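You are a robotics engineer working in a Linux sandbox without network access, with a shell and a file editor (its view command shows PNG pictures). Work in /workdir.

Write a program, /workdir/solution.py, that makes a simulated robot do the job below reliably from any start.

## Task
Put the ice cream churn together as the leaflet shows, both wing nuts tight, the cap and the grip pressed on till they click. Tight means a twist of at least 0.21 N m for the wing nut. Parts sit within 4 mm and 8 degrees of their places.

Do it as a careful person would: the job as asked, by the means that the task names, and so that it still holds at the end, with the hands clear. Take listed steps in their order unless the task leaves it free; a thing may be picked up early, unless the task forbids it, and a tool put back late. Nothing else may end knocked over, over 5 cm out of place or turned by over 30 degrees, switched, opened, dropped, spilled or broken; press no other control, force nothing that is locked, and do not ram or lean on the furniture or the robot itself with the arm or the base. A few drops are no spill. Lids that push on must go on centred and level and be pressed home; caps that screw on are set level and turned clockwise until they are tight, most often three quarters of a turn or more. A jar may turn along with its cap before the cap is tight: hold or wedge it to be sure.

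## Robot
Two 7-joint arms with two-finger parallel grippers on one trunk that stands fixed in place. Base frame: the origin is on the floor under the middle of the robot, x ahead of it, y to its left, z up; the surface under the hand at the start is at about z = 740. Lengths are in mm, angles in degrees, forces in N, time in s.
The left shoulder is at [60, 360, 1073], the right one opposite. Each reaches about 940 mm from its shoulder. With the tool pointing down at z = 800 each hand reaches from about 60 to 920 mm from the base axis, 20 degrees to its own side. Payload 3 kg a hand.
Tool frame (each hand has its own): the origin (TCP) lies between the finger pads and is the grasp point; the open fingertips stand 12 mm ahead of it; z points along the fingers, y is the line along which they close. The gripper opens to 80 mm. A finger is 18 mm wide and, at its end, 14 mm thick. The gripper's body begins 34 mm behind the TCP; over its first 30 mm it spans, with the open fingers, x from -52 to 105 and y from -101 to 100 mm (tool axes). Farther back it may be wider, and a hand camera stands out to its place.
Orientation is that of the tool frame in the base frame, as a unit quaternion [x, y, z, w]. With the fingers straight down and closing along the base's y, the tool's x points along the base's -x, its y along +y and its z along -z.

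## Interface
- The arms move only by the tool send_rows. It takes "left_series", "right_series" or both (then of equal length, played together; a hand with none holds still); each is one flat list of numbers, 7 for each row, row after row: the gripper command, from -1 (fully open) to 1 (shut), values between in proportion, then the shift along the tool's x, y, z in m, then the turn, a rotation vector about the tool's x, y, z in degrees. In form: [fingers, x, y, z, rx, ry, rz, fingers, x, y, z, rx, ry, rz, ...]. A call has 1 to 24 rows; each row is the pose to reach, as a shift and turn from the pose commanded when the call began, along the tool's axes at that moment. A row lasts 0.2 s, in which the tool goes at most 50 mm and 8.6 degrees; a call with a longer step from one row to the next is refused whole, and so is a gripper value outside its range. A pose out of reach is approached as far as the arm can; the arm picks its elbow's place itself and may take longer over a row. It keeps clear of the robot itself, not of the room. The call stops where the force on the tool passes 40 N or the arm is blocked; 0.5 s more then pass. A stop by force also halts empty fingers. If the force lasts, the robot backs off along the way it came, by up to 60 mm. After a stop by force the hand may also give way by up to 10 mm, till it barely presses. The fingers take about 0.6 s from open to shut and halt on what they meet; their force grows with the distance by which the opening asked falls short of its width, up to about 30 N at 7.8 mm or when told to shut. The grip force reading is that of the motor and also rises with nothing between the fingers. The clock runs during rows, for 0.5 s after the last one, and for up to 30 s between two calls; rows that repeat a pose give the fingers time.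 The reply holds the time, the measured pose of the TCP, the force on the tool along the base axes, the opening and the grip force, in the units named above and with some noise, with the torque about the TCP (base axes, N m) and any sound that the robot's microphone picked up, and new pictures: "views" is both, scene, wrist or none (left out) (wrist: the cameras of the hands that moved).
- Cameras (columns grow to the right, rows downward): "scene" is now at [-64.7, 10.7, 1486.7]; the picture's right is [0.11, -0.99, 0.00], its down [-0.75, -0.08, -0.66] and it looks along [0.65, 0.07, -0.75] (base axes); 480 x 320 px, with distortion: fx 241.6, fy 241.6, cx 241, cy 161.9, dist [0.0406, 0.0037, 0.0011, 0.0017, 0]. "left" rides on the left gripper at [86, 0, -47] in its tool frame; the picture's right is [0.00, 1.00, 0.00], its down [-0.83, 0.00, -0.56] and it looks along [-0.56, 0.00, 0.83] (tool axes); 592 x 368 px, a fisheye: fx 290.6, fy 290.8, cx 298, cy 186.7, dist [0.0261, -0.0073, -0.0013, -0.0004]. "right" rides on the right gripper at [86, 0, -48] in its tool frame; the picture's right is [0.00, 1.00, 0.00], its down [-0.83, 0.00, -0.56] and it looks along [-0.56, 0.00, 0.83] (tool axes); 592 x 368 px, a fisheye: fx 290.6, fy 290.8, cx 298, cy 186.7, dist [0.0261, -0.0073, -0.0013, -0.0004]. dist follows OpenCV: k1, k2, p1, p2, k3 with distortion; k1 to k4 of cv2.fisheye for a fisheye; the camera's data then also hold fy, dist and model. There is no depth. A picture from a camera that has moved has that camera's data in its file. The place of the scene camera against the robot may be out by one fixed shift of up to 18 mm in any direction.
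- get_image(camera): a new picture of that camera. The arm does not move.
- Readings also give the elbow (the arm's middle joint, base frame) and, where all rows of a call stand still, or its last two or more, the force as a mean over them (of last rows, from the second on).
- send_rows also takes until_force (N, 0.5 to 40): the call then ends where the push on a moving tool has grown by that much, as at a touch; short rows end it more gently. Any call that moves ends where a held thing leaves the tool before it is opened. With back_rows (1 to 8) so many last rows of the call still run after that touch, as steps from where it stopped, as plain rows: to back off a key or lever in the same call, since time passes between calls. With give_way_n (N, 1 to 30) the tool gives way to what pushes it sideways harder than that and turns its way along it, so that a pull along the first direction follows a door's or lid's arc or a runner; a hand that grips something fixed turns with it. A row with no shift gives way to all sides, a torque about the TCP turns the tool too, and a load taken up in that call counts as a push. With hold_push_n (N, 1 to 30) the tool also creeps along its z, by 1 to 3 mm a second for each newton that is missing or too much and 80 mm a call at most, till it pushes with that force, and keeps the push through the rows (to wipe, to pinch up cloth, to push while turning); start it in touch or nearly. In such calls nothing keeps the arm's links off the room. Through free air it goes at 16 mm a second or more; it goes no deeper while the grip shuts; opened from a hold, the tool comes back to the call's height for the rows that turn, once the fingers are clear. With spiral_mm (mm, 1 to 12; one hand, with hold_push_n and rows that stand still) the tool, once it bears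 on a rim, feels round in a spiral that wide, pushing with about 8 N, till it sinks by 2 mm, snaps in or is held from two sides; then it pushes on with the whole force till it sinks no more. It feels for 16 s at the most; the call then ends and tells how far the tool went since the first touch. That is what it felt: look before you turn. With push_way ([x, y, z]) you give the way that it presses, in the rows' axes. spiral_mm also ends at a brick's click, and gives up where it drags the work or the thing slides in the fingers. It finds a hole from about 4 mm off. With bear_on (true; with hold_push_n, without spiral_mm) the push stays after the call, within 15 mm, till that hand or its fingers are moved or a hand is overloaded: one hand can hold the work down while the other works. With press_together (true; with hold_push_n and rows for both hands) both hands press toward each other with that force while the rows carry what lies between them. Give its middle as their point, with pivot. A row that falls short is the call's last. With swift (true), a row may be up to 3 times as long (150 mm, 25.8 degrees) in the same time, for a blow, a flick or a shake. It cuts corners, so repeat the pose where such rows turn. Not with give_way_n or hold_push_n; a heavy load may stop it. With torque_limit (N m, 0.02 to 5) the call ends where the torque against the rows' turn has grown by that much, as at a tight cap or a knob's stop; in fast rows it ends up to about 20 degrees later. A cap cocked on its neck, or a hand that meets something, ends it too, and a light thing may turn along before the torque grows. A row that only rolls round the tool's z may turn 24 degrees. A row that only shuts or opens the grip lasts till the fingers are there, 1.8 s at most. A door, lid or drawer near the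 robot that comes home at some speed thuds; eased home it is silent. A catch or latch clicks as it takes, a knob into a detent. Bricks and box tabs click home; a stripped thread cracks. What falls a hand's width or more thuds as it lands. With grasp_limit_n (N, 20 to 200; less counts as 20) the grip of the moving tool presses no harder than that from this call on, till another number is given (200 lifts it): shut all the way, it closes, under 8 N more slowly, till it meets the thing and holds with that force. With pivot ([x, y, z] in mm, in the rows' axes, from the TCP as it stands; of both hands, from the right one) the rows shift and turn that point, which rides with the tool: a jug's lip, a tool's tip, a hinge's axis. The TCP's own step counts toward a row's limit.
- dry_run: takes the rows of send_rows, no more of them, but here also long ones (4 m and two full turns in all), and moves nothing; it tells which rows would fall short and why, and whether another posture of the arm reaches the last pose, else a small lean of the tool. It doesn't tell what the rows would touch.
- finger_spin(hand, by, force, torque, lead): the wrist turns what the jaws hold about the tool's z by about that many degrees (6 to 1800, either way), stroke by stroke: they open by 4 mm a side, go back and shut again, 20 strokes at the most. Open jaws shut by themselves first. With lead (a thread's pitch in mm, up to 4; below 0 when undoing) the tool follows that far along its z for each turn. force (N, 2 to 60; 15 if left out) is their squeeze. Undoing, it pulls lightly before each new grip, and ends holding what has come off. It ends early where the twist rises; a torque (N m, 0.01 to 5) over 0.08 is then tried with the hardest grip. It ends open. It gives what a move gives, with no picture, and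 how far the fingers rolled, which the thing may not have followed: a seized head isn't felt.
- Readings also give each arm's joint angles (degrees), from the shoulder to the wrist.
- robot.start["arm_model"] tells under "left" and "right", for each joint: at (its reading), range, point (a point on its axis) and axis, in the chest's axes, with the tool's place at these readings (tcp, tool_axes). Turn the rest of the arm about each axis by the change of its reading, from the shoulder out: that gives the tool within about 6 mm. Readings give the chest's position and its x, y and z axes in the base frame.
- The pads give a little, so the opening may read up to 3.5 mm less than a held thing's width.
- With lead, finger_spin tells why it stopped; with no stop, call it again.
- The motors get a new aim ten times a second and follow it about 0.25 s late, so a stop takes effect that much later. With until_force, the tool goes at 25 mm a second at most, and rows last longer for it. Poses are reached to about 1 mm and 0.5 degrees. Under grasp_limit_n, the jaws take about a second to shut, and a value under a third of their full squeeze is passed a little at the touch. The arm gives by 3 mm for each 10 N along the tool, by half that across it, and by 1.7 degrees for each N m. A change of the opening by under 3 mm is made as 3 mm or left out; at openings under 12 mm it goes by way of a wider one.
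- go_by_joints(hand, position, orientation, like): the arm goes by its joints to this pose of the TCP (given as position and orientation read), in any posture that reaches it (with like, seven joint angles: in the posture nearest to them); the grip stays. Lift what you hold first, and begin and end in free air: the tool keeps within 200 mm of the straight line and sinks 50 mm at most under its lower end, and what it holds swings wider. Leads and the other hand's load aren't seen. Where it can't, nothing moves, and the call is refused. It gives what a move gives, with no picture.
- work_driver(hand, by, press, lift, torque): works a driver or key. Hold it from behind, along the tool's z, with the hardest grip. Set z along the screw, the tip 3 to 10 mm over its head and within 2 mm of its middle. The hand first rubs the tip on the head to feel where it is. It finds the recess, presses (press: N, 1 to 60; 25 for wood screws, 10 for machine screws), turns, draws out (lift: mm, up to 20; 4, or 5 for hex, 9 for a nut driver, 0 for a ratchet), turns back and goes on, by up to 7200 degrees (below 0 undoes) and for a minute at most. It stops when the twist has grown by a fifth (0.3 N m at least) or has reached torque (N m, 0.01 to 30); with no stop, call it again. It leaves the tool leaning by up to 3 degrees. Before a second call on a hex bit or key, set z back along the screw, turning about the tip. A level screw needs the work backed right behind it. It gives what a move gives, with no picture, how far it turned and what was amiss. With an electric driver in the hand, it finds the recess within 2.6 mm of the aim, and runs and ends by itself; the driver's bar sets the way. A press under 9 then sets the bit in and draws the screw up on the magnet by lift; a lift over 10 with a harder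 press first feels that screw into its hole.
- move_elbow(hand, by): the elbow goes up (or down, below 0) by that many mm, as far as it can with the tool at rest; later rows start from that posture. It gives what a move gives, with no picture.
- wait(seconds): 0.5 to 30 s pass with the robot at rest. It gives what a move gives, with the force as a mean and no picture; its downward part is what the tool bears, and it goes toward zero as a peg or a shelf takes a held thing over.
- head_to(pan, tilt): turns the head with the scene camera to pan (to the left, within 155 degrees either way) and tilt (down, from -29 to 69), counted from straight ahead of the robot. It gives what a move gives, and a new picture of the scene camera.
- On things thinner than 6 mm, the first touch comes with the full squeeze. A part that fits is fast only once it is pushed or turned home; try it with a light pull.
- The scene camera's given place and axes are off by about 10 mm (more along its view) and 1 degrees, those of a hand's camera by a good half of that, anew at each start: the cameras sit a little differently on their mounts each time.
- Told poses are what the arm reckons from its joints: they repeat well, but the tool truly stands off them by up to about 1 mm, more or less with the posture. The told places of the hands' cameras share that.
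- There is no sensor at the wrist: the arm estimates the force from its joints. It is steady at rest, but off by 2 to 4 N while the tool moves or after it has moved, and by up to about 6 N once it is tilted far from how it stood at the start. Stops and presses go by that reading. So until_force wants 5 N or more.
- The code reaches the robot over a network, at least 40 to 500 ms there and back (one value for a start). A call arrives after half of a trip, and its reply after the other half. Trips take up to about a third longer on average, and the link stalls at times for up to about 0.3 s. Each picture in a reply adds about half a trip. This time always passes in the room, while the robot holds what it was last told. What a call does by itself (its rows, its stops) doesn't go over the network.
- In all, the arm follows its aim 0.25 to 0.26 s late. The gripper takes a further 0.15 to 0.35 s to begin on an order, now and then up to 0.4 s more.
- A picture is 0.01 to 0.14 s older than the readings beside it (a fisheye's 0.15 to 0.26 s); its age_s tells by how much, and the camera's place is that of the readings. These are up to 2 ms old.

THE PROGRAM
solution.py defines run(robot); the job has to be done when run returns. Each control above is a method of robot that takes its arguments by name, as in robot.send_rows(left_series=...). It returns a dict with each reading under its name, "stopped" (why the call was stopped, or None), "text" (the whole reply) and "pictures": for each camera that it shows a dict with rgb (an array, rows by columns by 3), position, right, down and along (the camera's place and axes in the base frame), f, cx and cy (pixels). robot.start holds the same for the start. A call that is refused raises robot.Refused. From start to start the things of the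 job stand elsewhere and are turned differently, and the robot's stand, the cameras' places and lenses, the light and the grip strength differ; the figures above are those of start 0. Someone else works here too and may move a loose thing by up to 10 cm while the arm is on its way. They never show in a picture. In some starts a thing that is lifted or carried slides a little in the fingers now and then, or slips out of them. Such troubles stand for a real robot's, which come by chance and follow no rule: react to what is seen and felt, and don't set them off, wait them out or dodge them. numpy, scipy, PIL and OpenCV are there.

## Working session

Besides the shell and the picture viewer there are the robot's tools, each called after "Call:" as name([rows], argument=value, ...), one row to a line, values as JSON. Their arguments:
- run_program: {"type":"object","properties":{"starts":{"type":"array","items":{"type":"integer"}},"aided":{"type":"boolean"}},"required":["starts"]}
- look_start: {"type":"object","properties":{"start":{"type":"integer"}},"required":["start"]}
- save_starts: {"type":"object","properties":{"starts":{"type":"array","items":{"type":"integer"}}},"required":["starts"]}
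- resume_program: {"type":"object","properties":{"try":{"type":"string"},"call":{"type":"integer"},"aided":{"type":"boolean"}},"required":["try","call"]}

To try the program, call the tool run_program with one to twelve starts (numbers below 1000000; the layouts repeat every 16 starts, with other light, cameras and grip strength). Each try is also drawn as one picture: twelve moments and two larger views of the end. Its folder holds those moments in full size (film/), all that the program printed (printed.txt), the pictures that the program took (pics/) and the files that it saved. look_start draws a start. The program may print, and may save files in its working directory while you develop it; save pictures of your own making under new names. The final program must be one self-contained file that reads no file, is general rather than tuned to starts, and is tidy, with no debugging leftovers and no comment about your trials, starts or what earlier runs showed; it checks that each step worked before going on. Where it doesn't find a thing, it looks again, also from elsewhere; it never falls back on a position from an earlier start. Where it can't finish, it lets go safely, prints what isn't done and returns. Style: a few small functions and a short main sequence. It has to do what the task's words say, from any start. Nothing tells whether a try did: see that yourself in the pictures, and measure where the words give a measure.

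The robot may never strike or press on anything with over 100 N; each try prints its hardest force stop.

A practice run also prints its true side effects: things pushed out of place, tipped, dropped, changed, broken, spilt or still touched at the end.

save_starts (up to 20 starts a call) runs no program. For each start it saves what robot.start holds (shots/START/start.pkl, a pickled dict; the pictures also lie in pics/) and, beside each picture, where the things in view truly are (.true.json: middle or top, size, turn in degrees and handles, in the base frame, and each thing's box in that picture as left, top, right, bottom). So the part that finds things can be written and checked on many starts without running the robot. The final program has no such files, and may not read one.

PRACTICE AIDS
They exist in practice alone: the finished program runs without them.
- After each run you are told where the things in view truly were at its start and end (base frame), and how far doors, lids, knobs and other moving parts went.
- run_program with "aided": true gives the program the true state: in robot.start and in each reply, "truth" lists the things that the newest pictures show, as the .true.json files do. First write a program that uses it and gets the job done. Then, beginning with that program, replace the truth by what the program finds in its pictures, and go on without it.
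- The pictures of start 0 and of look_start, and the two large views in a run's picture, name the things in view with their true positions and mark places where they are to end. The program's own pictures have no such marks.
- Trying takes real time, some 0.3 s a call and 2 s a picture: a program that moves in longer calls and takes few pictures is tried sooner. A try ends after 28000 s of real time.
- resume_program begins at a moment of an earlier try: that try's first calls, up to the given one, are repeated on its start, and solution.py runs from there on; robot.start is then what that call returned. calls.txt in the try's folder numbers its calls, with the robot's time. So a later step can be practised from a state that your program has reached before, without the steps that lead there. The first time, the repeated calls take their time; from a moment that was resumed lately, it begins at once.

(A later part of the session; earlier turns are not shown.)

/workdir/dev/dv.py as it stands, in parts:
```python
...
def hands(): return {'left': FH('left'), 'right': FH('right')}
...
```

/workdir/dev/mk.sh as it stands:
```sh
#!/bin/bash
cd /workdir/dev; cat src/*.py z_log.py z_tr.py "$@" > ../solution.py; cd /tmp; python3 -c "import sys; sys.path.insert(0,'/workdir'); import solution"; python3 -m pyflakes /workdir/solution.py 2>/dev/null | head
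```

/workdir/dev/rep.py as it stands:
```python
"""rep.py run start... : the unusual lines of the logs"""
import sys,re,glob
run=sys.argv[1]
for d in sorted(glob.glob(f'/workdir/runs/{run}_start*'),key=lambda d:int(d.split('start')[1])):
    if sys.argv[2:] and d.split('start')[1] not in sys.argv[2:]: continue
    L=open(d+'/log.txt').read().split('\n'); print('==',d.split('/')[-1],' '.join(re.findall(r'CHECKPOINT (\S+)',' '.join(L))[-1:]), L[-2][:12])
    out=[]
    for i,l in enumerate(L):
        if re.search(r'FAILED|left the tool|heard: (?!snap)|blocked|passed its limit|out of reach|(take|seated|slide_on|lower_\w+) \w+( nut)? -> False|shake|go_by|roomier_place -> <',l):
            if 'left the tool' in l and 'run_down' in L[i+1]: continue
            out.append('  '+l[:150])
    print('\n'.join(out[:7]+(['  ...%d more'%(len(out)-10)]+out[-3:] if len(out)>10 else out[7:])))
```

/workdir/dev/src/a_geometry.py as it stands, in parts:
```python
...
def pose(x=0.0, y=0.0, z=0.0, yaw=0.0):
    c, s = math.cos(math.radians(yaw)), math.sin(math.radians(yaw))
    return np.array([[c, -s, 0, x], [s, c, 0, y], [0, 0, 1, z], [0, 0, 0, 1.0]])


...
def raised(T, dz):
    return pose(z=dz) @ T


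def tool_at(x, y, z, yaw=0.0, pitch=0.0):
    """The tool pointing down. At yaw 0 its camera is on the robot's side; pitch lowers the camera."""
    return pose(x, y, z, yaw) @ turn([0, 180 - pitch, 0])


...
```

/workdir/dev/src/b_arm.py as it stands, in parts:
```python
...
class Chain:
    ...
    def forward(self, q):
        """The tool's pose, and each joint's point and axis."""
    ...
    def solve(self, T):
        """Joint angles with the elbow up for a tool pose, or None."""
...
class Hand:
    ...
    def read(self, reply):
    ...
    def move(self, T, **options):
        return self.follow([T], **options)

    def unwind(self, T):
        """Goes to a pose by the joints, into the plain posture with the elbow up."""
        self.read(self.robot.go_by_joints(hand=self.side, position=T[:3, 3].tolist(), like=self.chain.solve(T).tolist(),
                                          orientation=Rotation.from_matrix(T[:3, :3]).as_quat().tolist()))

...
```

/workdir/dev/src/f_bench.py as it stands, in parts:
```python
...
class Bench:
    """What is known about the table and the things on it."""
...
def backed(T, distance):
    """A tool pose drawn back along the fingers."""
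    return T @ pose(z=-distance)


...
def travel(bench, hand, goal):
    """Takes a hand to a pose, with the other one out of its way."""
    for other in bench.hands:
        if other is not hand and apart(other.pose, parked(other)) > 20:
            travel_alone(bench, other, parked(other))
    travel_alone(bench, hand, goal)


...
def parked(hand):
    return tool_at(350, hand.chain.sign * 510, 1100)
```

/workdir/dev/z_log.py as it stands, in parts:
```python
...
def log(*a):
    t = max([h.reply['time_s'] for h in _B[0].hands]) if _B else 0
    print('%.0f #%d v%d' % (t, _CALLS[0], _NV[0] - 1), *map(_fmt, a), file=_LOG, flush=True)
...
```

Call:
run_program(starts=[16,17,19,20,22,23,25,26])

```text
start 16: the program ran to its end; ended at 714 s after 322 calls; force stops 0; side effects: none; picture: runs/024_start16/film.png
truly, at the start (base frame, mm): churn tub middle [581.0, 138.0, 822.0], turned -175.0 degrees; cream can middle [766.0, 237.0, 792.0], turned 77.0 degrees; churn dasher middle [804.0, 447.0, 824.0], turned 100.0 degrees; can lid middle [521.0, 292.0, 752.0], turned -179.0 degrees; churn yoke middle [448.0, -64.0, 746.0], turned 175.0 degrees; bearing bush middle [465.0, 409.0, 750.0], turned -143.0 degrees; churn crank middle [624.0, -41.0, 759.0], turned 174.0 degrees; wing nut middle [777.0, 139.0, 746.0], turned -74.0 degrees; wing nut middle [475.0, -147.0, 746.0], turned 52.0 degrees; shaft cap middle [664.0, -198.0, 748.0], turned 162.0 degrees; crank grip middle [757.0, -4.0, 752.0], turned -120.0 degrees; leaflet middle [928.0, 63.0, 873.0], turned -90.0 degrees
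truly, at the end (base frame, mm): churn tub middle [579.0, 138.0, 822.0], turned -174.0 degrees; cream can middle [580.0, 138.0, 806.0], turned 54.0 degrees; churn dasher middle [580.0, 138.0, 842.0], turned 6.0 degrees; can lid middle [580.0, 138.0, 865.0], turned -176.0 degrees; churn yoke middle [579.0, 137.0, 886.0], turned -175.0 degrees; bearing bush middle [465.0, 409.0, 750.0], turned -143.0 degrees; churn crank middle [624.0, -41.0, 759.0], turned 174.0 degrees; wing nut middle [485.0, 128.0, 902.0], turned 160.0 degrees; wing nut middle [475.0, -147.0, 746.0], turned 52.0 degrees; shaft cap middle [664.0, -198.0, 748.0], turned 162.0 degrees; crank grip middle [757.0, -4.0, 752.0], turned -120.0 degrees
the wing nut is not in its place

start 17: the program ran to its end; ended at 1426 s after 669 calls; force stops 0; side effects: none; picture: runs/024_start17/film.png
truly, at the start (base frame, mm): churn tub middle [626.0, 102.0, 822.0], turned -90.0 degrees; cream can middle [689.0, 321.0, 792.0], turned -168.0 degrees; churn dasher middle [775.0, 468.0, 824.0], turned -63.0 degrees; can lid middle [525.0, 304.0, 752.0], turned 95.0 degrees; churn yoke middle [502.0, -129.0, 746.0], turned -45.0 degrees; bearing bush middle [475.0, 156.0, 750.0], turned -13.0 degrees; churn crank middle [614.0, -287.0, 759.0], turned -11.0 degrees; wing nut middle [766.0, -139.0, 746.0], turned 83.0 degrees; wing nut middle [715.0, -74.0, 746.0], turned 106.0 degrees; shaft cap middle [727.0, -225.0, 748.0], turned -30.0 degrees; crank grip middle [870.0, -275.0, 752.0], turned 155.0 degrees; leaflet middle [904.0, 175.0, 873.0], turned -86.0 degrees
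truly, at the end (base frame, mm): churn tub middle [633.0, 99.0, 822.0], turned -102.0 degrees; cream can middle [634.0, 100.0, 806.0], turned -180.0 degrees; can lid middle [633.0, 100.0, 865.0], turned 83.0 degrees; churn yoke middle [633.0, 99.0, 886.0], turned -102.0 degrees; bearing bush middle [633.0, 99.0, 890.0], turned -19.0 degrees; churn crank middle [628.0, 72.0, 918.0], turned -101.0 degrees; wing nut middle [613.0, 6.0, 902.0], turned 178.0 degrees; wing nut middle [653.0, 192.0, 902.0], turned -153.0 degrees; shaft cap middle [633.0, 99.0, 929.0], turned -10.0 degrees; crank grip middle [622.0, 42.0, 925.0], turned -118.0 degrees

start 19: the program ran to its end; ended at 494 s after 192 calls; force stops 0; side effects: none; picture: runs/024_start19/film.png
truly, at the start (base frame, mm): churn tub middle [715.0, 212.0, 822.0], turned -85.0 degrees; cream can middle [914.0, 255.0, 792.0], turned 168.0 degrees; churn dasher middle [795.0, 525.0, 824.0], turned -131.0 degrees; can lid middle [596.0, 454.0, 752.0], turned -2.0 degrees; churn yoke middle [571.0, -283.0, 746.0], turned -103.0 degrees; bearing bush middle [807.0, 386.0, 750.0], turned 95.0 degrees; churn crank middle [602.0, -89.0, 759.0], turned -58.0 degrees; wing nut middle [871.0, 74.0, 746.0], turned -127.0 degrees; wing nut middle [591.0, 96.0, 746.0], turned 73.0 degrees; shaft cap middle [877.0, -293.0, 748.0], turned 47.0 degrees; crank grip middle [705.0, -203.0, 752.0], turned 143.0 degrees
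truly, at the end (base frame, mm): churn tub middle [716.0, 235.0, 822.0], turned -87.0 degrees; cream can middle [715.0, 235.0, 806.0], turned -107.0 degrees; churn dasher middle [715.0, 235.0, 842.0], turned -87.0 degrees; can lid middle [715.0, 235.0, 865.0], turned -28.0 degrees; churn yoke middle [717.0, 236.0, 886.0], turned -87.0 degrees; bearing bush middle [807.0, 386.0, 750.0], turned 95.0 degrees; churn crank middle [602.0, -89.0, 759.0], turned -58.0 degrees; wing nut middle [871.0, 74.0, 746.0], turned -127.0 degrees; wing nut middle [591.0, 96.0, 746.0], turned 73.0 degrees; shaft cap middle [877.0, -293.0, 748.0], turned 47.0 degrees; crank grip middle [705.0, -203.0, 752.0], turned 143.0 degrees
the wing nut is out of reach

start 20: the program ran to its end; ended at 1291 s after 647 calls; force stops 0; side effects: none; picture: runs/024_start20/film.png
truly, at the start (base frame, mm): churn tub middle [560.0, 19.0, 822.0], turned -115.0 degrees; cream can middle [923.0, 302.0, 792.0], turned 103.0 degrees; churn dasher middle [805.0, 345.0, 824.0], turned 84.0 degrees; can lid middle [587.0, 356.0, 752.0], turned -158.0 degrees; churn yoke middle [554.0, -264.0, 746.0], turned 88.0 degrees; bearing bush middle [708.0, 206.0, 750.0], turned 32.0 degrees; churn crank middle [746.0, 110.0, 759.0], turned 113.0 degrees; wing nut middle [771.0, -367.0, 746.0], turned -66.0 degrees; wing nut middle [610.0, -364.0, 746.0], turned -89.0 degrees; shaft cap middle [672.0, -223.0, 748.0], turned -47.0 degrees; crank grip middle [849.0, -73.0, 752.0], turned -108.0 degrees
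truly, at the end (base frame, mm): churn tub middle [560.0, 15.0, 822.0], turned -112.0 degrees; cream can middle [561.0, 16.0, 806.0], turned -161.0 degrees; churn dasher middle [561.0, 16.0, 843.0], turned 69.0 degrees; can lid middle [561.0, 16.0, 865.0], turned 151.0 degrees; churn yoke middle [560.0, 14.0, 886.0], turned 68.0 degrees; bearing bush middle [561.0, 14.0, 890.0], turned 42.0 degrees; churn crank middle [550.0, -12.0, 918.0], turned -111.0 degrees; wing nut middle [525.0, -73.0, 902.0], turned -108.0 degrees; wing nut middle [595.0, 103.0, 902.0], turned -40.0 degrees; shaft cap middle [561.0, 15.0, 928.0], turned -8.0 degrees; crank grip middle [539.0, -40.0, 926.0], turned -71.0 degrees

start 22: the program ran to its end; ended at 1511 s after 639 calls; force stops 0; side effects: none; picture: runs/024_start22/film.png
truly, at the start (base frame, mm): churn tub middle [624.0, -81.0, 822.0], turned -90.0 degrees; cream can middle [609.0, 250.0, 792.0], turned -107.0 degrees; churn dasher middle [840.0, 271.0, 824.0], turned -176.0 degrees; can lid middle [574.0, 378.0, 752.0], turned 38.0 degrees; churn yoke middle [426.0, -297.0, 746.0], turned -131.0 degrees; bearing bush middle [531.0, 140.0, 750.0], turned -84.0 degrees; churn crank middle [621.0, -243.0, 759.0], turned -152.0 degrees; wing nut middle [432.0, 98.0, 746.0], turned 45.0 degrees; wing nut middle [697.0, -267.0, 746.0], turned 63.0 degrees; shaft cap middle [503.0, 3.0, 748.0], turned 18.0 degrees; crank grip middle [732.0, -395.0, 752.0], turned 5.0 degrees
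truly, at the end (base frame, mm): churn tub middle [618.0, -79.0, 822.0], turned -90.0 degrees; cream can middle [618.0, -78.0, 806.0], turned -101.0 degrees; can lid middle [618.0, -78.0, 865.0], turned -22.0 degrees; churn yoke middle [618.0, -80.0, 886.0], turned -90.0 degrees; bearing bush middle [618.0, -79.0, 890.0], turned -143.0 degrees; churn crank middle [618.0, -107.0, 919.0], turned -91.0 degrees; wing nut middle [618.0, 16.0, 902.0], turned -44.0 degrees; wing nut middle [618.0, -174.0, 902.0], turned -1.0 degrees; shaft cap middle [617.0, -78.0, 929.0], turned -38.0 degrees; crank grip middle [617.0, -137.0, 926.0], turned 118.0 degrees

start 23: the program crashed; ended at 985 s after 431 calls; force stops 0; side effects: none; picture: runs/024_start23/film.png
truly, at the start (base frame, mm): churn tub middle [560.0, 122.0, 822.0], turned -177.0 degrees; cream can middle [700.0, 349.0, 792.0], turned 118.0 degrees; churn dasher middle [705.0, 480.0, 824.0], turned 21.0 degrees; can lid middle [355.0, 263.0, 752.0], turned -59.0 degrees; churn yoke middle [612.0, -139.0, 746.0], turned 173.0 degrees; bearing bush middle [444.0, 504.0, 750.0], turned -44.0 degrees; churn crank middle [369.0, 109.0, 759.0], turned -45.0 degrees; wing nut middle [771.0, -239.0, 746.0], turned 78.0 degrees; wing nut middle [657.0, -245.0, 746.0], turned -44.0 degrees; shaft cap middle [760.0, -72.0, 748.0], turned -19.0 degrees; crank grip middle [531.0, -19.0, 752.0], turned 3.0 degrees
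truly, at the end (base frame, mm): churn tub middle [560.0, 126.0, 822.0], turned -179.0 degrees; cream can middle [559.0, 125.0, 806.0], turned 126.0 degrees; churn dasher middle [559.0, 126.0, 842.0], turned -89.0 degrees; can lid middle [559.0, 125.0, 865.0], turned -87.0 degrees; churn yoke middle [560.0, 125.0, 886.0], turned -179.0 degrees; bearing bush middle [444.0, 504.0, 750.0], turned -44.0 degrees; churn crank middle [369.0, 109.0, 759.0], turned -45.0 degrees; wing nut middle [465.0, 123.0, 902.0], turned -114.0 degrees; wing nut middle [655.0, 128.0, 908.0], turned 102.0 degrees; shaft cap middle [760.0, -72.0, 748.0], turned -19.0 degrees; crank grip middle [531.0, -19.0, 752.0], turned 3.0 degrees; leaflet middle [914.0, 69.0, 873.0], turned -94.0 degrees
Traceback (most recent call last):
  File "solution.py", line 1680, in run
    install(bench, step)
    ~~~~~~~^^^^^^^^^^^^^
  File "solution.py", line 1770, in install
    def install(b, step): _install(b, step); checkpoint(b, step.part.name.split()[-1] + str(b.parts.index(step.part)))
                          ~~~~~~~~^^^^^^^^^
  File "solution.py", line 1657, in install
    screw_down(bench, hand, part)
    ~~~~~~~~~~^^^^^^^^^^^^^^^^^^^
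  File "solution.py", line 1514, in screw_down
    regrip(bench, hand, nut, -20 if down else 90)
    ~~~~~~^^^^^^^^^^^^^^^^^^^^^^^^^^^^^^^^^^^^^^^
  File "solution.py", line 1744, in g
    try: r = f(*a, **k)
             ~^^^^^^^^^
  File "solution.py", line 1471, in regrip
    spin(hand, nut.pose[:3, 3], angle - wound(hand))
    ~~~~^^^^^^^^^^^^^^^^^^^^^^^^^^^^^^^^^^^^^^^^^^^^
  File "solution.py", line 1759, in spin
    r = _spin(h, c, a, step, **k)
  File "solution.py", line 1440, in spin
    return hand.send([about(centre, pose(yaw=-angle * (k + 1) / count)) @ hand.pose for k in range(count)], **options)
           ~~~~~~~~~^^^^^^^^^^^^^^^^^^^^^^^^^^^^^^^^^^^^^^^^^^^^^^^^^^^^^^^^^^^^^^^^^^^^^^^^^^^^^^^^^^^^^^^^^^^^^^^^^^
  File "solution.py", line 1765, in _send2
    r = _send(h, *a, **k)
  File "solution.py", line 220, in send
    return self.read(self.robot.send_rows(**self.series(poses), **options))["stopped"]
                     ~~~~~~~~~~~~~~~~~~~~^^^^^^^^^^^^^^^^^^^^^^^^^^^^^^^^^
  File "solution.py", line 1707, in g
    r = f(**k); _CALLS[0] += 1; _LAST[0] = r
Refused: row 1 steps farther than a row can; nothing moved

start 25: the program ran to its end; ended at 271 s after 98 calls; force stops 0; side effects: none; picture: runs/024_start25/film.png
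truly, at the start (base frame, mm): churn tub middle [650.0, 118.0, 822.0], turned 174.0 degrees; cream can middle [802.0, 343.0, 792.0], turned 148.0 degrees; churn dasher middle [749.0, 546.0, 824.0], turned 98.0 degrees; can lid middle [493.0, 422.0, 752.0], turned 53.0 degrees; churn yoke middle [457.0, -1.0, 746.0], turned 109.0 degrees; bearing bush middle [849.0, 134.0, 750.0], turned -8.0 degrees; churn crank middle [699.0, -128.0, 759.0], turned -20.0 degrees; wing nut middle [747.0, -40.0, 746.0], turned 147.0 degrees; wing nut middle [840.0, 0.0, 746.0], turned 84.0 degrees; shaft cap middle [776.0, -223.0, 748.0], turned -24.0 degrees; crank grip middle [604.0, -215.0, 752.0], turned -100.0 degrees
truly, at the end (base frame, mm): churn tub middle [655.0, 103.0, 822.0], turned 174.0 degrees; cream can middle [736.0, 349.0, 792.0], turned 148.0 degrees; churn dasher middle [749.0, 546.0, 824.0], turned 98.0 degrees; can lid middle [493.0, 422.0, 752.0], turned 53.0 degrees; churn yoke middle [457.0, -1.0, 746.0], turned 109.0 degrees; bearing bush middle [849.0, 134.0, 750.0], turned -8.0 degrees; churn crank middle [699.0, -128.0, 759.0], turned -20.0 degrees; wing nut middle [747.0, -40.0, 746.0], turned 147.0 degrees; wing nut middle [840.0, 0.0, 746.0], turned 84.0 degrees; shaft cap middle [776.0, -223.0, 748.0], turned -24.0 degrees; crank grip middle [604.0, -215.0, 752.0], turned -100.0 degrees
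the can was not found

start 26: the program ran to its end; ended at 1065 s after 420 calls; force stops 0; side effects: none; picture: runs/024_start26/film.png
truly, at the start (base frame, mm): churn tub middle [619.0, 112.0, 822.0], turned -81.0 degrees; cream can middle [779.0, 7.0, 792.0], turned 100.0 degrees; churn dasher middle [770.0, 345.0, 824.0], turned 71.0 degrees; can lid middle [457.0, 265.0, 752.0], turned 85.0 degrees; churn yoke middle [456.0, -109.0, 746.0], turned 95.0 degrees; bearing bush middle [800.0, 169.0, 750.0], turned 42.0 degrees; churn crank middle [463.0, 69.0, 759.0], turned -7.0 degrees; wing nut middle [671.0, -199.0, 746.0], turned 69.0 degrees; wing nut middle [558.0, -84.0, 746.0], turned -94.0 degrees; shaft cap middle [747.0, 145.0, 748.0], turned 47.0 degrees; crank grip middle [810.0, -158.0, 752.0], turned 119.0 degrees
truly, at the end (base frame, mm): churn tub middle [627.0, 84.0, 822.0], turned -48.0 degrees; cream can middle [627.0, 83.0, 806.0], turned 81.0 degrees; churn dasher middle [627.0, 83.0, 842.0], turned 42.0 degrees; can lid middle [626.0, 82.0, 865.0], turned 99.0 degrees; churn yoke middle [627.0, 84.0, 886.0], turned 132.0 degrees; bearing bush middle [800.0, 169.0, 750.0], turned 42.0 degrees; churn crank middle [463.0, 69.0, 759.0], turned -7.0 degrees; wing nut middle [691.0, 13.0, 902.0], turned -33.0 degrees; wing nut middle [621.0, 201.0, 750.0], turned 104.0 degrees; shaft cap middle [747.0, 145.0, 748.0], turned 47.0 degrees; crank grip middle [810.0, -158.0, 752.0], turned 119.0 degrees
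the wing nut is out of reach
```

```bash
cd /workdir/dev; python3 rep.py 024; tail -6 ../runs/024_start16/log.txt | cut -c1-200; grep "regrip\|tighten" ../runs/024_start26/log.txt | cut -c1-210 | tail -14
```

```text
== 024_start16 yoke2 707 #320 v89
  321 #130 v44 take yoke -> False w 56.60
  330 #133 v45 take yoke -> False w 56.60
  707 #320 v89 seated left -> False
== 024_start17 grip7 1418 #667 v1
  455 #191 v61    > send_rows  right hand out of reach, approached as far as the arm can: row 2 (row 2: the arm is stretched; short by 18.0 mm and 0.0 d
  763 #349 v94    > send_rows  right hand out of reach, approached as far as the arm can: row 2 (row 2: the arm is stretched; short by 21.0 mm and 0.0 d
  1001 #482 v119 take bush -> False w 44.50
  1008 #484 v120 take bush -> False w 44.50
  1314 #613 v155    > send_rows  left hand out of reach, approached as far as the arm can: row 11 (row 11: the arm is stretched; short by 1.0 mm and 7.0
  1318 #614 v155    > send_rows  left hand out of reach, approached as far as the arm can: row 1 (row 1: the arm is stretched; short by 1.0 mm and 6.0 d
  1320 #615 v155    > send_rows  left hand out of reach, approached as far as the arm can: row 5 (row 5: the arm is stretched; short by 40.0 mm and 0.0 
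  1405 #656 v163    > send_rows  heard: pop F [-2.6 -2.6  9.4] z 956.50
== 024_start19 yoke2 478 #190 v64
  72 #30 v13 roomier_place -> <715.3 253.3 740.0 y-84.9 l0.0>
  159 #53 v20 take can -> False w 16.30
  159 #54 v20    > send_rows  left hand out of reach, approached as far as the arm can: row 8 (row 8: the arm is stretched; short by 2.0 mm and 7.0 degr
  176 #55 v20    > send_rows  left hand out of reach, approached as far as the arm can: row 1 (row 1: the arm is stretched; short by 11.0 mm and 0.0 deg
  188 #58 v21 take can -> False w 16.30
  246 #71 v26 take can -> False w 80.00
  478 #190 v64 fetch FAILED the wing nut is out of reach
== 024_start20 grip7 1284 #645 v1
  372 #159 v53 take wing nut -> False w 46.00
  392 #161 v54 take wing nut -> False w 35.10
  1180 #590 v155 take grip -> False w 37.70
  1277 #640 v167    > send_rows  heard: pop F [-3.5 -3.7 12.8] z 956.60
== 024_start22 grip7 1502 #637 v1
  1487 #628 v159    > send_rows  heard: pop F [-0.4 -5.8 13.1] z 957.00
== 024_start23 nut5 978 #425 v11
  711 #335 v91    > send_rows in row 18 (right hand): the held thing left the tool  F [ 0.6 -0.3  0.5] z 793.20
  716 #335 v91 set_down FAILED the wing nut slipped out of the fingers
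  716 #335 v91 fetch FAILED the wing nut slipped out of the fingers
  780 #353 v97    > send_rows in row 5 (right hand): the held thing left the tool  F [-1.6  1.4  1.2] z 787.60
  783 #353 v97 set_down FAILED the wing nut slipped out of the fingers
  783 #353 v97 fetch FAILED the wing nut slipped out of the fingers
  907 #395 v109    > send_rows  right hand out of reach, approached as far as the arm can: row 1 (row 1: joint 1, 2 at its end (1 is at the shoulder); s
== 024_start25 survey 266 #96 v36 
  80 #31 v13 roomier_place -> <630.6 83.6 740.0 y173.6 l0.0>
  154 #53 v20 take can -> False w 15.60
  158 #55 v21 take can -> False w 15.60
  206 #74 v29    > send_rows  left hand out of reach, approached as far as the arm can: row 7 (row 7: the arm is stretched; short by 18.0 mm and 4.0 deg
  245 #89 v34    > send_rows  right hand out of reach, approached as far as the arm can: row 7 (row 7: the arm is stretched; short by 15.0 mm and 3.0 de
  266 #96 v36 find FAILED the can was not found
  266 #96 v36 find_again FAILED the can was not found
  266 #96 v36 approach FAILED the can was not found
  266 #96 v36 take FAILED the can was not found
  266 #96 v36 fetch FAILED the can was not found
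== 024_start26 nut5 1063 #420 v1
  721 #310 v82 take wing nut -> False w 45.60
  749 #313 v83 take wing nut -> False w 45.60
  852 #346 v93    > send_rows in row 1 (right hand): the arm was blocked (forearm on something outside) the right forearm leant on something, up to 46 N
  859 #348 v93    > send_rows in row 16 (right hand): the arm was blocked (forearm on something outside) the right forearm leant on something, up to 47 
  865 #350 v93    > send_rows  right hand out of reach, approached as far as the arm can: row 2 (row 2: the arm is stretched; short by 16.0 mm and 0.0 d
  883 #354 v94 take wing nut -> False w 44.90
  900 #358 v94    > send_rows  right hand out of reach, approached as far as the arm can: row 13 (row 13: joint 1 at its end (1 is at the shoulder); sho
  ...5 more
  1036 #406 v107    > send_rows  heard: thud|hardest press of base, trunk or arm so far: 47 N|stops so far: 3 F [ 0.3  0.8 -2. ] z 911.00
  1049 #414 v110 regrip FAILED the wing nut is not on its stud
  1059 #418 v112 fetch FAILED the wing nut is out of reach
672 #298 v83 regrip left wing nut -> None <485.3 128.2 892.7 y91.3 l0.0> w 32.00 tub <580.9 138.5 740.2 y-174.1 l0.0>
677 #300 v83 run_down left wing nut -> True 11.80
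686 #305 v84 regrip left wing nut -> None <484.7 128.0 892.8 y-0.5 l0.0> w 12.50 tub <580.4 138.4 740.5 y-174.2 l0.0>
700 #315 v87 tighten left wing nut -> True idle 0.01 0.08 Mz [4, 15, 22, 27, 14, 33, 47] 12.50 tub <580.4 138.7 740.4 y-173.9 l0.0>
707 #320 v89 inspect left wing nut -> 0.37 <485.5 126.6 888.1 y-11.4 l4.9> tub <580.3 138.2 740.3 y-173.7 l0.0> <580.4 138.4 758.3 y-174.6 l0.0>
707 #320 v89 seated left -> False
509 #211 v65 regrip right wing nut -> None <631.2 16.7 897.2 y61.7 l0.0> w 31.70 tub <619.5 111.5 739.8 y-83.0 l0.0>
522 #218 v66 regrip right wing nut -> None <630.9 15.6 896.9 y61.2 l0.0> w 31.70 tub <619.8 110.8 739.7 y-83.6 l0.0>
535 #225 v67 regrip right wing nut -> None <630.3 15.4 896.6 y63.9 l0.0> w 31.70 tub <620.2 110.6 739.8 y-84.2 l0.0>
548 #232 v68 regrip right wing nut -> None <629.7 14.3 896.1 y61.4 l0.0> w 31.70 tub <621.1 109.9 739.7 y-85.3 l0.0>
562 #239 v69 regrip right wing nut -> None <629.9 14.4 895.7 y63.0 l0.0> w 31.70 tub <621.2 109.8 739.8 y-85.3 l0.0>
574 #246 v70 regrip right wing nut -> None <629.2 14.0 894.9 y63.2 l0.0> w 31.70 tub <621.2 109.3 739.6 y-85.6 l0.0>
586 #253 v71 regrip right wing nut -> None <629.2 13.8 894.6 y62.9 l0.0> w 31.70 tub <621.1 109.3 739.6 y-85.7 l0.0>
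601 #260 v72 regrip right wing nut -> None <629.7 13.6 894.2 y61.6 l0.0> w 31.70 tub <621.4 109.0 739.6 y-85.6 l0.0>
614 #267 v73 regrip right wing nut -> None <628.9 13.7 893.2 y62.1 l0.0> w 31.70 tub <621.3 109.0 739.5 y-85.7 l0.0>
626 #274 v74 regrip right wing nut -> None <628.0 13.5 892.7 y62.5 l0.0> w 31.70 tub <621.2 108.7 739.6 y-86.1 l0.0>
638 #281 v75 regrip right wing nut -> None <626.9 12.8 892.3 y61.1 l0.0> w 31.70 tub <621.0 108.3 739.7 y-86.8 l0.0>
654 #288 v76 regrip right wing nut -> None <626.8 11.6 891.8 y124.6 l0.0> w 12.70 tub <621.7 106.9 739.5 y-87.3 l0.0>
665 #297 v78 tighten right wing nut -> True idle -0.08 0.08 Mz [-14, 2, 1, 10, 25, 13, 36] 12.50 tub <621.6 106.8 740.4 y-87.8 l0.0>
1049 #414 v110 regrip FAILED the wing nut is not on its stud
```

```bash
cd /workdir/runs; sed -n '/CHECKPOINT nut5/,$p' 024_start26/log.txt | grep -v "measure_load\|changed by as much" | cut -c1-250 | head -42; echo; grep -A12 "^907" 024_start23/log.txt | cut -c1-260 | head -24
```

```text
673 #302 v80 CHECKPOINT nut5 real 935
673 #302 v80 plan wing nut <566.8 -85.4 747.9 y-93.6 l100.0> (Tr(left yp[-60.   0.] w33 goal<594.2 -166.3 748.2 y30.0 l100.0>) c237 False)
715 #307 v81 find_again wing nut -> True <568.2 -84.2 747.8 y-94.3 l100.0>
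721 #310 v82 approach wing nut -> False <568.2 -84.2 747.8 y-94.3 l100.0>
721 #310 v82 take wing nut -> False w 45.60
721 #310 v82 plan wing nut <568.2 -84.2 747.8 y-94.3 l100.0> (Tr(left yp[150.   0.] w33 goal<544.1 -169.9 748.2 y60.0 l100.0>) c253 False)
749 #313 v83 find_again wing nut -> False <546.4 -143.1 748.0 y-122.9 l100.0>
749 #313 v83 approach wing nut -> False <546.4 -143.1 748.0 y-122.9 l100.0>
749 #313 v83 take wing nut -> False w 45.60
749 #313 v83 plan wing nut <546.4 -143.1 748.0 y-122.9 l100.0> (Tr(left yp[-60.   0.] w33 goal<594.2 -166.3 748.2 y30.0 l100.0>) c231 False)
779 #316 v84 find_again wing nut -> True <546.9 -143.3 747.9 y-124.5 l100.0>
787 #320 v86 approach wing nut -> True <547.3 -143.6 748.8 y-124.3 l100.0>
792 #323 v87 take wing nut -> True w 31.70
811 #330 v88 set_down left -> None
811 #330 v88 plan wing nut <594.2 -166.3 748.2 y30.0 l100.0> (Tr(right yp[ 30. -50.] w33 goal<601.1 -168.9 742.7 y-60.0 l20.0>) c171 False)
831 #335 v89 find_again wing nut -> True <592.7 -167.2 748.3 y29.9 l100.0>
839 #339 v91 approach wing nut -> True <592.6 -166.9 748.2 y30.0 l100.0>
844 #342 v92 take wing nut -> True w 31.70
844 #343 v92    > send_rows  the right forearm leant on something, up to 19 N F [-0.8  0.5  0.1] z 784.00
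850 #344 v92    > send_rows  the right forearm leant on something, up to 17 N F [-1.   0.  -0.3] z 794.80
852 #346 v93    > send_rows in row 1 (right hand): the arm was blocked (forearm on something outside) the right forearm leant on something, up to 46 N|hardest press of base, trunk or arm so far: 46 N|stops so far: 1 F [ 0.2 -0.7  0. ] z 782.40
854 #347 v93    > send_rows  the right forearm leant on something, up to 32 N|hardest press of base, trunk or arm so far: 46 N|stops so far: 1 F [0.  1.2 1.3] z 777.20
859 #348 v93    > send_rows in row 16 (right hand): the arm was blocked (forearm on something outside) the right forearm leant on something, up to 47 N|hardest press of base, trunk or arm so far: 47 N|stops so far: 2 F [-0.3 -0.3  0.9] z 774.40
863 #349 v93    > send_rows  the right forearm leant on something, up to 5 N|hardest press of base, trunk or arm so far: 47 N|stops so far: 2 F [-0.4 -0.2  1.1] z 774.30
865 #350 v93    > send_rows  right hand out of reach, approached as far as the arm can: row 2 (row 2: the arm is stretched; short by 16.0 mm and 0.0 degrees)|hardest press of base, trunk or arm so far: 47 N|stops so far: 2 F [ 0.4 -1.1  0.5] z 808.50
866 #350 v93 set_down right -> None
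866 #350 v93 plan wing nut <601.1 -168.9 740.0 y-60.0 l0.0> (Tr(left yp[-28.   0.] w33 goal<618.0 201.8 891.5 y62.1 l0.0>) c16 True)
866 #351 v93    > send_rows  hardest press of base, trunk or arm so far: 47 N|stops so far: 2 F [-0.8  0.4  2.6] z 1100.70
873 #352 v93    > send_rows  hardest press of base, trunk or arm so far: 47 N|stops so far: 2 F [ 0.5  1.6 -0.3] z 961.50
880 #353 v93    > send_rows  hardest press of base, trunk or arm so far: 47 N|stops so far: 2 F [ 0.5  0.6 -0.4] z 861.70
882 #354 v93    > send_rows  hardest press of base, trunk or arm so far: 47 N|stops so far: 2 F [ 0.6  0.  -0.4] z 861.40
883 #354 v94 find_again wing nut -> False <620.5 -162.7 748.1 y-60.3 l100.0>
883 #354 v94 approach wing nut -> False <620.5 -162.7 748.1 y-60.3 l100.0>
883 #354 v94 take wing nut -> False w 44.90
883 #354 v94 plan wing nut <620.5 -162.7 748.1 y-60.3 l100.0> (Tr(right yp[ 30. -50.] w33 goal<603.6 -172.4 742.7 y120.0 l20.0>) c199 False)
883 #355 v94    > send_rows  hardest press of base, trunk or arm so far: 47 N|stops so far: 2 F [-3.  -0.3 -1.8] z 1022.70
892 #356 v94    > send_rows  hardest press of base, trunk or arm so far: 47 N|stops so far: 2 F [-1.7  0.6  0.2] z 1099.10
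894 #357 v94    > send_rows  hardest press of base, trunk or arm so far: 47 N|stops so far: 2 F [-0.6 -0.2  0.3] z 963.10
900 #358 v94    > send_rows  right hand out of reach, approached as far as the arm can: row 13 (row 13: joint 1 at its end (1 is at the shoulder); short by 17.0 mm and 5.0 degrees)|hardest press of base, trunk or arm so far: 47 N|stops so far: 2 F [-
904 #359 v94    > send_rows  right hand out of reach, approached as far as the arm can: row 1 (row 1: joint 1 at its end (1 is at the shoulder); short by 27.0 mm and 0.0 degrees)|hardest press of base, trunk or arm so far: 47 N|stops so far: 2 F [0.3
905 #360 v94    > go_by_joints  hardest press of base, trunk or arm so far: 47 N|stops so far: 2 F [-1.4  0.7  0. ] z 1099.70
911 #361 v94    > send_rows  hardest press of base, trunk or arm so far: 47 N|stops so far: 2 F [-1.2  1.4  1.7] z 963.80

907 #395 v109    > send_rows  right hand out of reach, approached as far as the arm can: row 1 (row 1: joint 1, 2 at its end (1 is at the shoulder); short by 31.0 mm and 0.0 degrees) F [-3.4 -0.2  0.4] z 760.60
908 #395 v109 set_down right -> None
908 #395 v109 plan wing nut <601.1 -192.9 740.0 y-60.0 l0.0> (Tr(left yp[-52.   0.] w33 goal<650.1 135.1 891.9 y37.9 l0.0>) c17 True)
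923 #399 v110 find_again wing nut -> True <603.5 -191.1 740.0 y-59.8 l0.0>
931 #403 v112 approach wing nut -> True <603.6 -190.7 740.3 y-59.6 l0.0>
935 #406 v113 measure_load left -> 0.89 [0.07, -0.34, 20.12, 0.06, -0.08, -89.91]
935 #406 v113 take wing nut -> True w 31.60
935 #406 v113 fetch wing nut -> Tr(left yp[-52.   0.] w33 goal<650.1 135.1 891.9 y37.9 l0.0>) c17
945 #409 v114 measure_load left -> 0.19 [0.05, -0.39, 20.09, 0.07, -0.06, -89.86]
948 #411 v115 measure_load left -> 0.18 [0.01, -0.38, 20.05, 0.07, -0.05, -89.86]
951 #413 v116 measure_load left -> 0.31 [-3.59, -0.09, 21.19, 5.05, -5.0, -89.45]
951 #413 v116 sight left tub -> <649.9 133.9 891.5 y38.0 l0.0> tub <555.8 120.7 739.8 y-172.0 l0.0>
957 #417 v116 steer left -> None off -0.11 0.33 14.2 [0.2 0.2 1.6]
```

View /workdir/runs/024_start26/film.png

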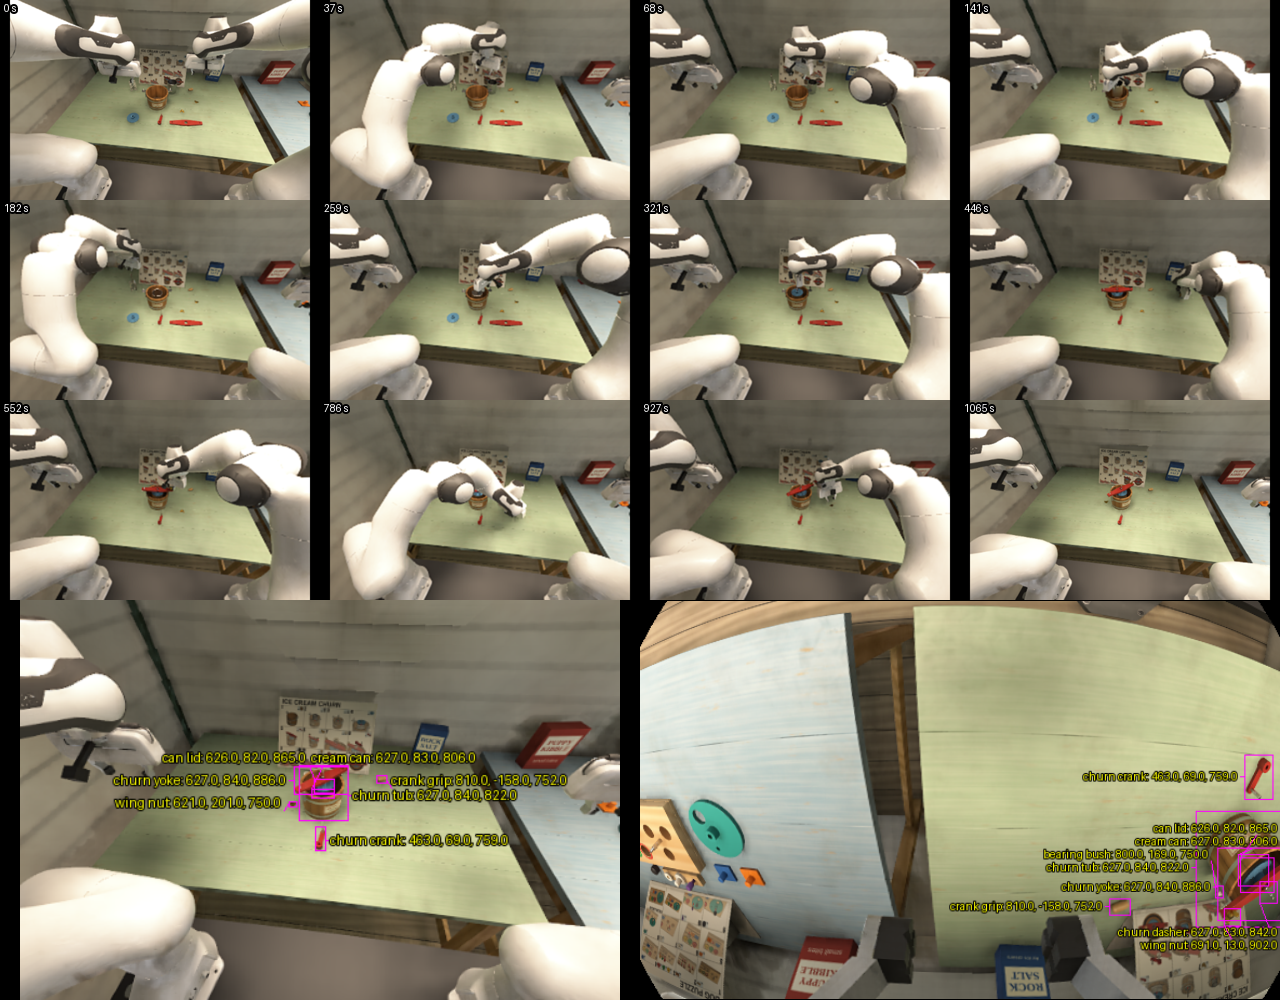

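```bash
cd /workdir/dev; cat > e15.py <<'E'
def J(h, tag):
    q = h.chain.solve(h.pose); e = h.chain.forward(q)[1][3] if q is not None else 0
    log(tag, h.joints.round(), 'plain', q if q is None else q.round(), 'elbow off', (np.array(h.reply[h.side + '_elbow']) - e).round())
def run(robot):
    b = Bench(robot); b.walls = np.array([[2000., 0, 0]]); h = b.hands[1]
    for fix in (0, 1):
      for (x, y), pick, put in (((593, -167), (120, 30), (30, -50)), ((700, -300), (130, 30), (10, -50)), ((680, -400), (-80, 30), (0, -50))):
        travel(b, h, parked(h)); J(h, 'parked')
        T = tool_at(x, y, 800, *pick)
        travel(b, h, backed(T, 100)); J(h, 'hover')
        if fix: h.read(b.robot.move_elbow(hand='right', by=200)); J(h, ' elbow')
        h.move(T); J(h, 'grasp')
        travel(b, h, tool_at(x, y, 830, *put)); J(h, 'put')
        if fix: h.read(b.robot.move_elbow(hand='right', by=200)); J(h, ' elbow')
        h.move(backed(h.pose, 100)); J(h, 'back')
      h.move(raised(h.pose, 1100 - h.pose[2, 3])); h.unwind(parked(h))
E
./mk.sh e15.py
```

```text
(no output)
```

Call:
run_program(starts=[3])

```text
start 3: the program ran to its end; ended at 155 s after 60 calls; force stops 0; side effects: none; picture: runs/025_start3/film.png
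truly, at the start (base frame, mm): churn tub middle [715.0, 212.0, 822.0], turned -85.0 degrees; cream can middle [914.0, 255.0, 792.0], turned 168.0 degrees; churn dasher middle [795.0, 524.0, 824.0], turned -131.0 degrees; can lid middle [597.0, 453.0, 752.0], turned -2.0 degrees; churn yoke middle [571.0, -283.0, 746.0], turned -103.0 degrees; bearing bush middle [807.0, 385.0, 750.0], turned 95.0 degrees; churn crank middle [602.0, -90.0, 759.0], turned -58.0 degrees; wing nut middle [871.0, 73.0, 746.0], turned -127.0 degrees; wing nut middle [591.0, 96.0, 746.0], turned 73.0 degrees; shaft cap middle [877.0, -294.0, 748.0], turned 47.0 degrees; crank grip middle [705.0, -204.0, 752.0], turned 143.0 degrees
truly, at the end (base frame, mm): churn tub middle [715.0, 212.0, 822.0], turned -85.0 degrees; cream can middle [914.0, 255.0, 792.0], turned 168.0 degrees; churn dasher middle [795.0, 524.0, 824.0], turned -131.0 degrees; can lid middle [597.0, 453.0, 752.0], turned -2.0 degrees; churn yoke middle [571.0, -283.0, 746.0], turned -103.0 degrees; bearing bush middle [807.0, 385.0, 750.0], turned 95.0 degrees; churn crank middle [602.0, -90.0, 759.0], turned -58.0 degrees; wing nut middle [871.0, 73.0, 746.0], turned -127.0 degrees; wing nut middle [591.0, 96.0, 746.0], turned 73.0 degrees; shaft cap middle [877.0, -294.0, 748.0], turned 47.0 degrees; crank grip middle [705.0, -204.0, 752.0], turned 143.0 degrees
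```

```bash
cd /workdir/runs; cut -d' ' -f1,4- 025_start3/log.txt | tr -s ' ' | tr -d . | cut -c1-170
```

```text
7 parked [-12 -43 -13 152 -10 71 -18] plain [-27 -42 0 152 -0 70 -27] elbow off [-25 -55 -5]
15 hover [ 27 28 -21 110 42 64 -139] plain [ 3 26 5 112 30 58 -132] elbow off [-5 53 -4]
16 grasp [ 30 35 -17 113 50 55 -143] plain [ 7 34 7 115 35 47 -134] elbow off [-14 62 -5]
23 put [ 50 65 -44 70 24 108 -25] plain [ 23 55 -1 71 -6 104 -7] elbow off [-39 85 -35]
23 > send_rows right hand out of reach, approached as far as the arm can: row 3 (row 3: the arm is stretched; short by 310 mm and 00 degrees) F [-29 02 14] z 87490
25 back [ 32 79 -37 25 24 129 -16] plain [ 23 72 -1 33 -6 125 -9] elbow off [ -0 3 -25]
25 > send_rows right hand out of reach, approached as far as the arm can: row 2 (row 2: the arm is stretched; short by 100 mm and 00 degrees) F [-3 0 03] z 94470
26 > send_rows right hand out of reach, approached as far as the arm can: row 1 (row 1: the arm is stretched; short by 200 mm and 00 degrees) F [-19 05 09] z 96370
33 parked [-26 -42 -1 152 -1 70 -26] plain [-27 -42 0 152 -0 70 -27] elbow off [-3 -4 0]
41 hover [ -4 47 -0 73 22 82 -142] plain [ -7 47 3 74 19 81 -140] elbow off [ 1 8 -1]
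42 grasp [ -2 49 1 85 23 68 -143] plain [ -4 49 4 85 21 68 -142] elbow off [ 1 7 -0]
47 > send_rows right hand out of reach, approached as far as the arm can: row 5 (row 5: the arm is stretched; short by 20 mm and 50 degrees) F [-23 -08 17] z 82660
49 put [ 16 79 -27 28 15 118 -18] plain [ 9 75 -1 33 -7 115 -12] elbow off [ -1 5 -17]
49 > send_rows right hand out of reach, approached as far as the arm can: row 1 (row 1: the arm is stretched; short by 320 mm and 00 degrees) F [-22 -02 06] z 82790
50 back [ 16 79 -27 28 15 118 -18] plain [ 9 75 -1 33 -7 116 -12] elbow off [ -1 5 -16]
55 parked [ -4 -45 -19 152 -14 72 -14] plain [-27 -42 0 152 -0 70 -27] elbow off [-35 -84 -10]
59 hover [ 4 26 4 113 -44 48 119] plain [ 15 26 -8 114 -38 46 116] elbow off [ 4 -23 -0]
61 grasp [ 8 37 -8 110 -44 37 119] plain [ 9 37 -9 111 -43 37 118] elbow off [ 1 -4 -0]
67 put [ -6 82 14 20 -14 127 -0] plain [ -3 74 -0 35 -2 120 -2] elbow off [ -2 3 -46]
67 > send_rows right hand out of reach, approached as far as the arm can: row 1 (row 1: the arm is stretched; short by 310 mm and 00 degrees) F [-15 -01 03] z 83150
68 back [ -6 78 12 28 -12 124 0] plain [ -3 75 -0 33 -2 121 -3] elbow off [ 0 -2 -15]
68 > send_rows right hand out of reach, approached as far as the arm can: row 4 (row 4: the arm is stretched; short by 390 mm and 00 degrees) F [-27 -01 07] z 94670
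76 parked [-26 -42 -1 152 -1 70 -26] plain [-27 -42 0 152 0 70 -27] elbow off [-2 -5 0]
83 hover [ 9 26 -1 111 33 60 -134] plain [ 3 26 5 112 30 59 -132] elbow off [-1 13 -0]
83 > move_elbow right hand out of reach, approached as far as the arm can: row 1 F [ 04 02 -04] z 88700
84 elbow [ 9 26 -1 111 33 60 -134] plain [ 3 26 5 112 30 59 -132] elbow off [-1 13 -0]
86 grasp [ 11 34 3 114 38 48 -136] plain [ 7 34 7 115 35 47 -134] elbow off [-2 12 0]
92 put [ 43 60 -31 70 14 105 -19] plain [ 23 55 -1 71 -6 104 -7] elbow off [-27 62 -17]
92 > move_elbow right hand out of reach, approached as far as the arm can: row 1 F [-19 -16 25] z 82970
94 elbow [ 42 60 -30 70 14 105 -19] plain [ 23 55 -1 71 -5 104 -7] elbow off [-26 59 -16]
94 > send_rows right hand out of reach, approached as far as the arm can: row 3 (row 3: the arm is stretched; short by 300 mm and 00 degrees) F [-19 0 1 ] z 87520
95 back [ 29 77 -24 27 13 128 -14] plain [ 23 72 -1 32 -6 125 -8] elbow off [ -1 3 -17]
95 > send_rows right hand out of reach, approached as far as the arm can: row 2 (row 2: the arm is stretched; short by 200 mm and 00 degrees) F [-26 -14 14] z 93500
96 > send_rows right hand out of reach, approached as far as the arm can: row 1 (row 1: the arm is stretched; short by 120 mm and 00 degrees) F [-29 -12 05] z 95650
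103 parked [-26 -42 -1 152 -1 69 -26] plain [-28 -42 -0 152 0 69 -27] elbow off [-2 -5 1]
111 hover [ -4 47 -0 73 21 82 -142] plain [ -6 47 3 74 19 81 -140] elbow off [ 1 7 -1]
111 > move_elbow right hand out of reach, approached as far as the arm can: row 1 F [03 15 1 ] z 88710
112 elbow [ -4 47 -0 74 21 82 -142] plain [ -6 47 3 74 19 81 -140] elbow off [0 7 0]
114 grasp [ -2 49 2 85 23 68 -143] plain [ -4 49 4 85 21 68 -142] elbow off [0 6 0]
119 > send_rows right hand out of reach, approached as far as the arm can: row 5 (row 5: the arm is stretched; short by 20 mm and 60 degrees) F [-27 -04 1 ] z 82730
121 put [ 15 82 -29 23 18 120 -17] plain [ 9 75 -1 33 -7 115 -12] elbow off [ -1 -3 -32]
121 > move_elbow right hand out of reach, approached as far as the arm can: row 1 F [-28 -02 15] z 82750
122 elbow [ 15 82 -29 23 18 120 -17] plain [ 9 74 -1 34 -7 115 -12] elbow off [ -1 -2 -34]
122 > send_rows right hand out of reach, approached as far as the arm can: row 1 (row 1: the arm is stretched; short by 320 mm and 00 degrees) F [-21 -09 15] z 82870
123 back [ 15 82 -29 22 18 121 -17] plain [ 9 74 -1 34 -7 115 -12] elbow off [ -1 -4 -37]
123 > send_rows right hand out of reach, approached as far as the arm can: row 3 (row 3: the arm is stretched; short by 110 mm and 00 degrees) F [-16 -13 03] z 93900
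125 > send_rows right hand out of reach, approached as far as the arm can: row 1 (row 1: the arm is stretched; short by 110 mm and 00 degrees) F [-21 -06 0 ] z 96040
132 parked [-26 -42 -1 153 -1 69 -27] plain [-27 -42 -0 153 0 69 -27] elbow off [-2 -4 0]
136 hover [ 4 26 4 113 -44 49 119] plain [ 15 26 -8 114 -38 46 115] elbow off [ 4 -23 -1]
136 > move_elbow right hand out of reach, approached as far as the arm can: row 1 F [-07 -17 36] z 88730
137 elbow [ 4 26 4 113 -44 49 119] plain [ 15 26 -8 114 -38 46 115] elbow off [ 4 -23 0]
138 grasp [ 9 37 -8 110 -44 37 119] plain [ 9 37 -9 110 -43 37 118] elbow off [ 1 -2 0]
146 > send_rows right hand out of reach, approached as far as the arm can: row 1 (row 1: the arm is stretched; short by 40 mm and 10 degrees) F [-14 08 -01] z 83020
146 put [ 4 80 -24 27 18 124 -8] plain [ -3 75 -0 34 -2 121 -3] elbow off [ -0 3 -22]
146 > move_elbow right hand out of reach, approached as far as the arm can: row 1 F [-18 -01 07] z 83010
148 elbow [ 4 79 -24 29 18 124 -9] plain [ -3 75 -0 34 -2 120 -3] elbow off [ -0 6 -17]
148 > send_rows right hand out of reach, approached as far as the arm can: row 1 (row 1: the arm is stretched; short by 330 mm and 00 degrees) F [-14 05 12] z 83140
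149 back [ 4 79 -24 29 18 124 -9] plain [ -3 75 -0 34 -2 121 -3] elbow off [ -0 6 -16]
149 > send_rows right hand out of reach, approached as far as the arm can: row 4 (row 4: the arm is stretched; short by 390 mm and 00 degrees) F [-15 -11 05] z 94700
```

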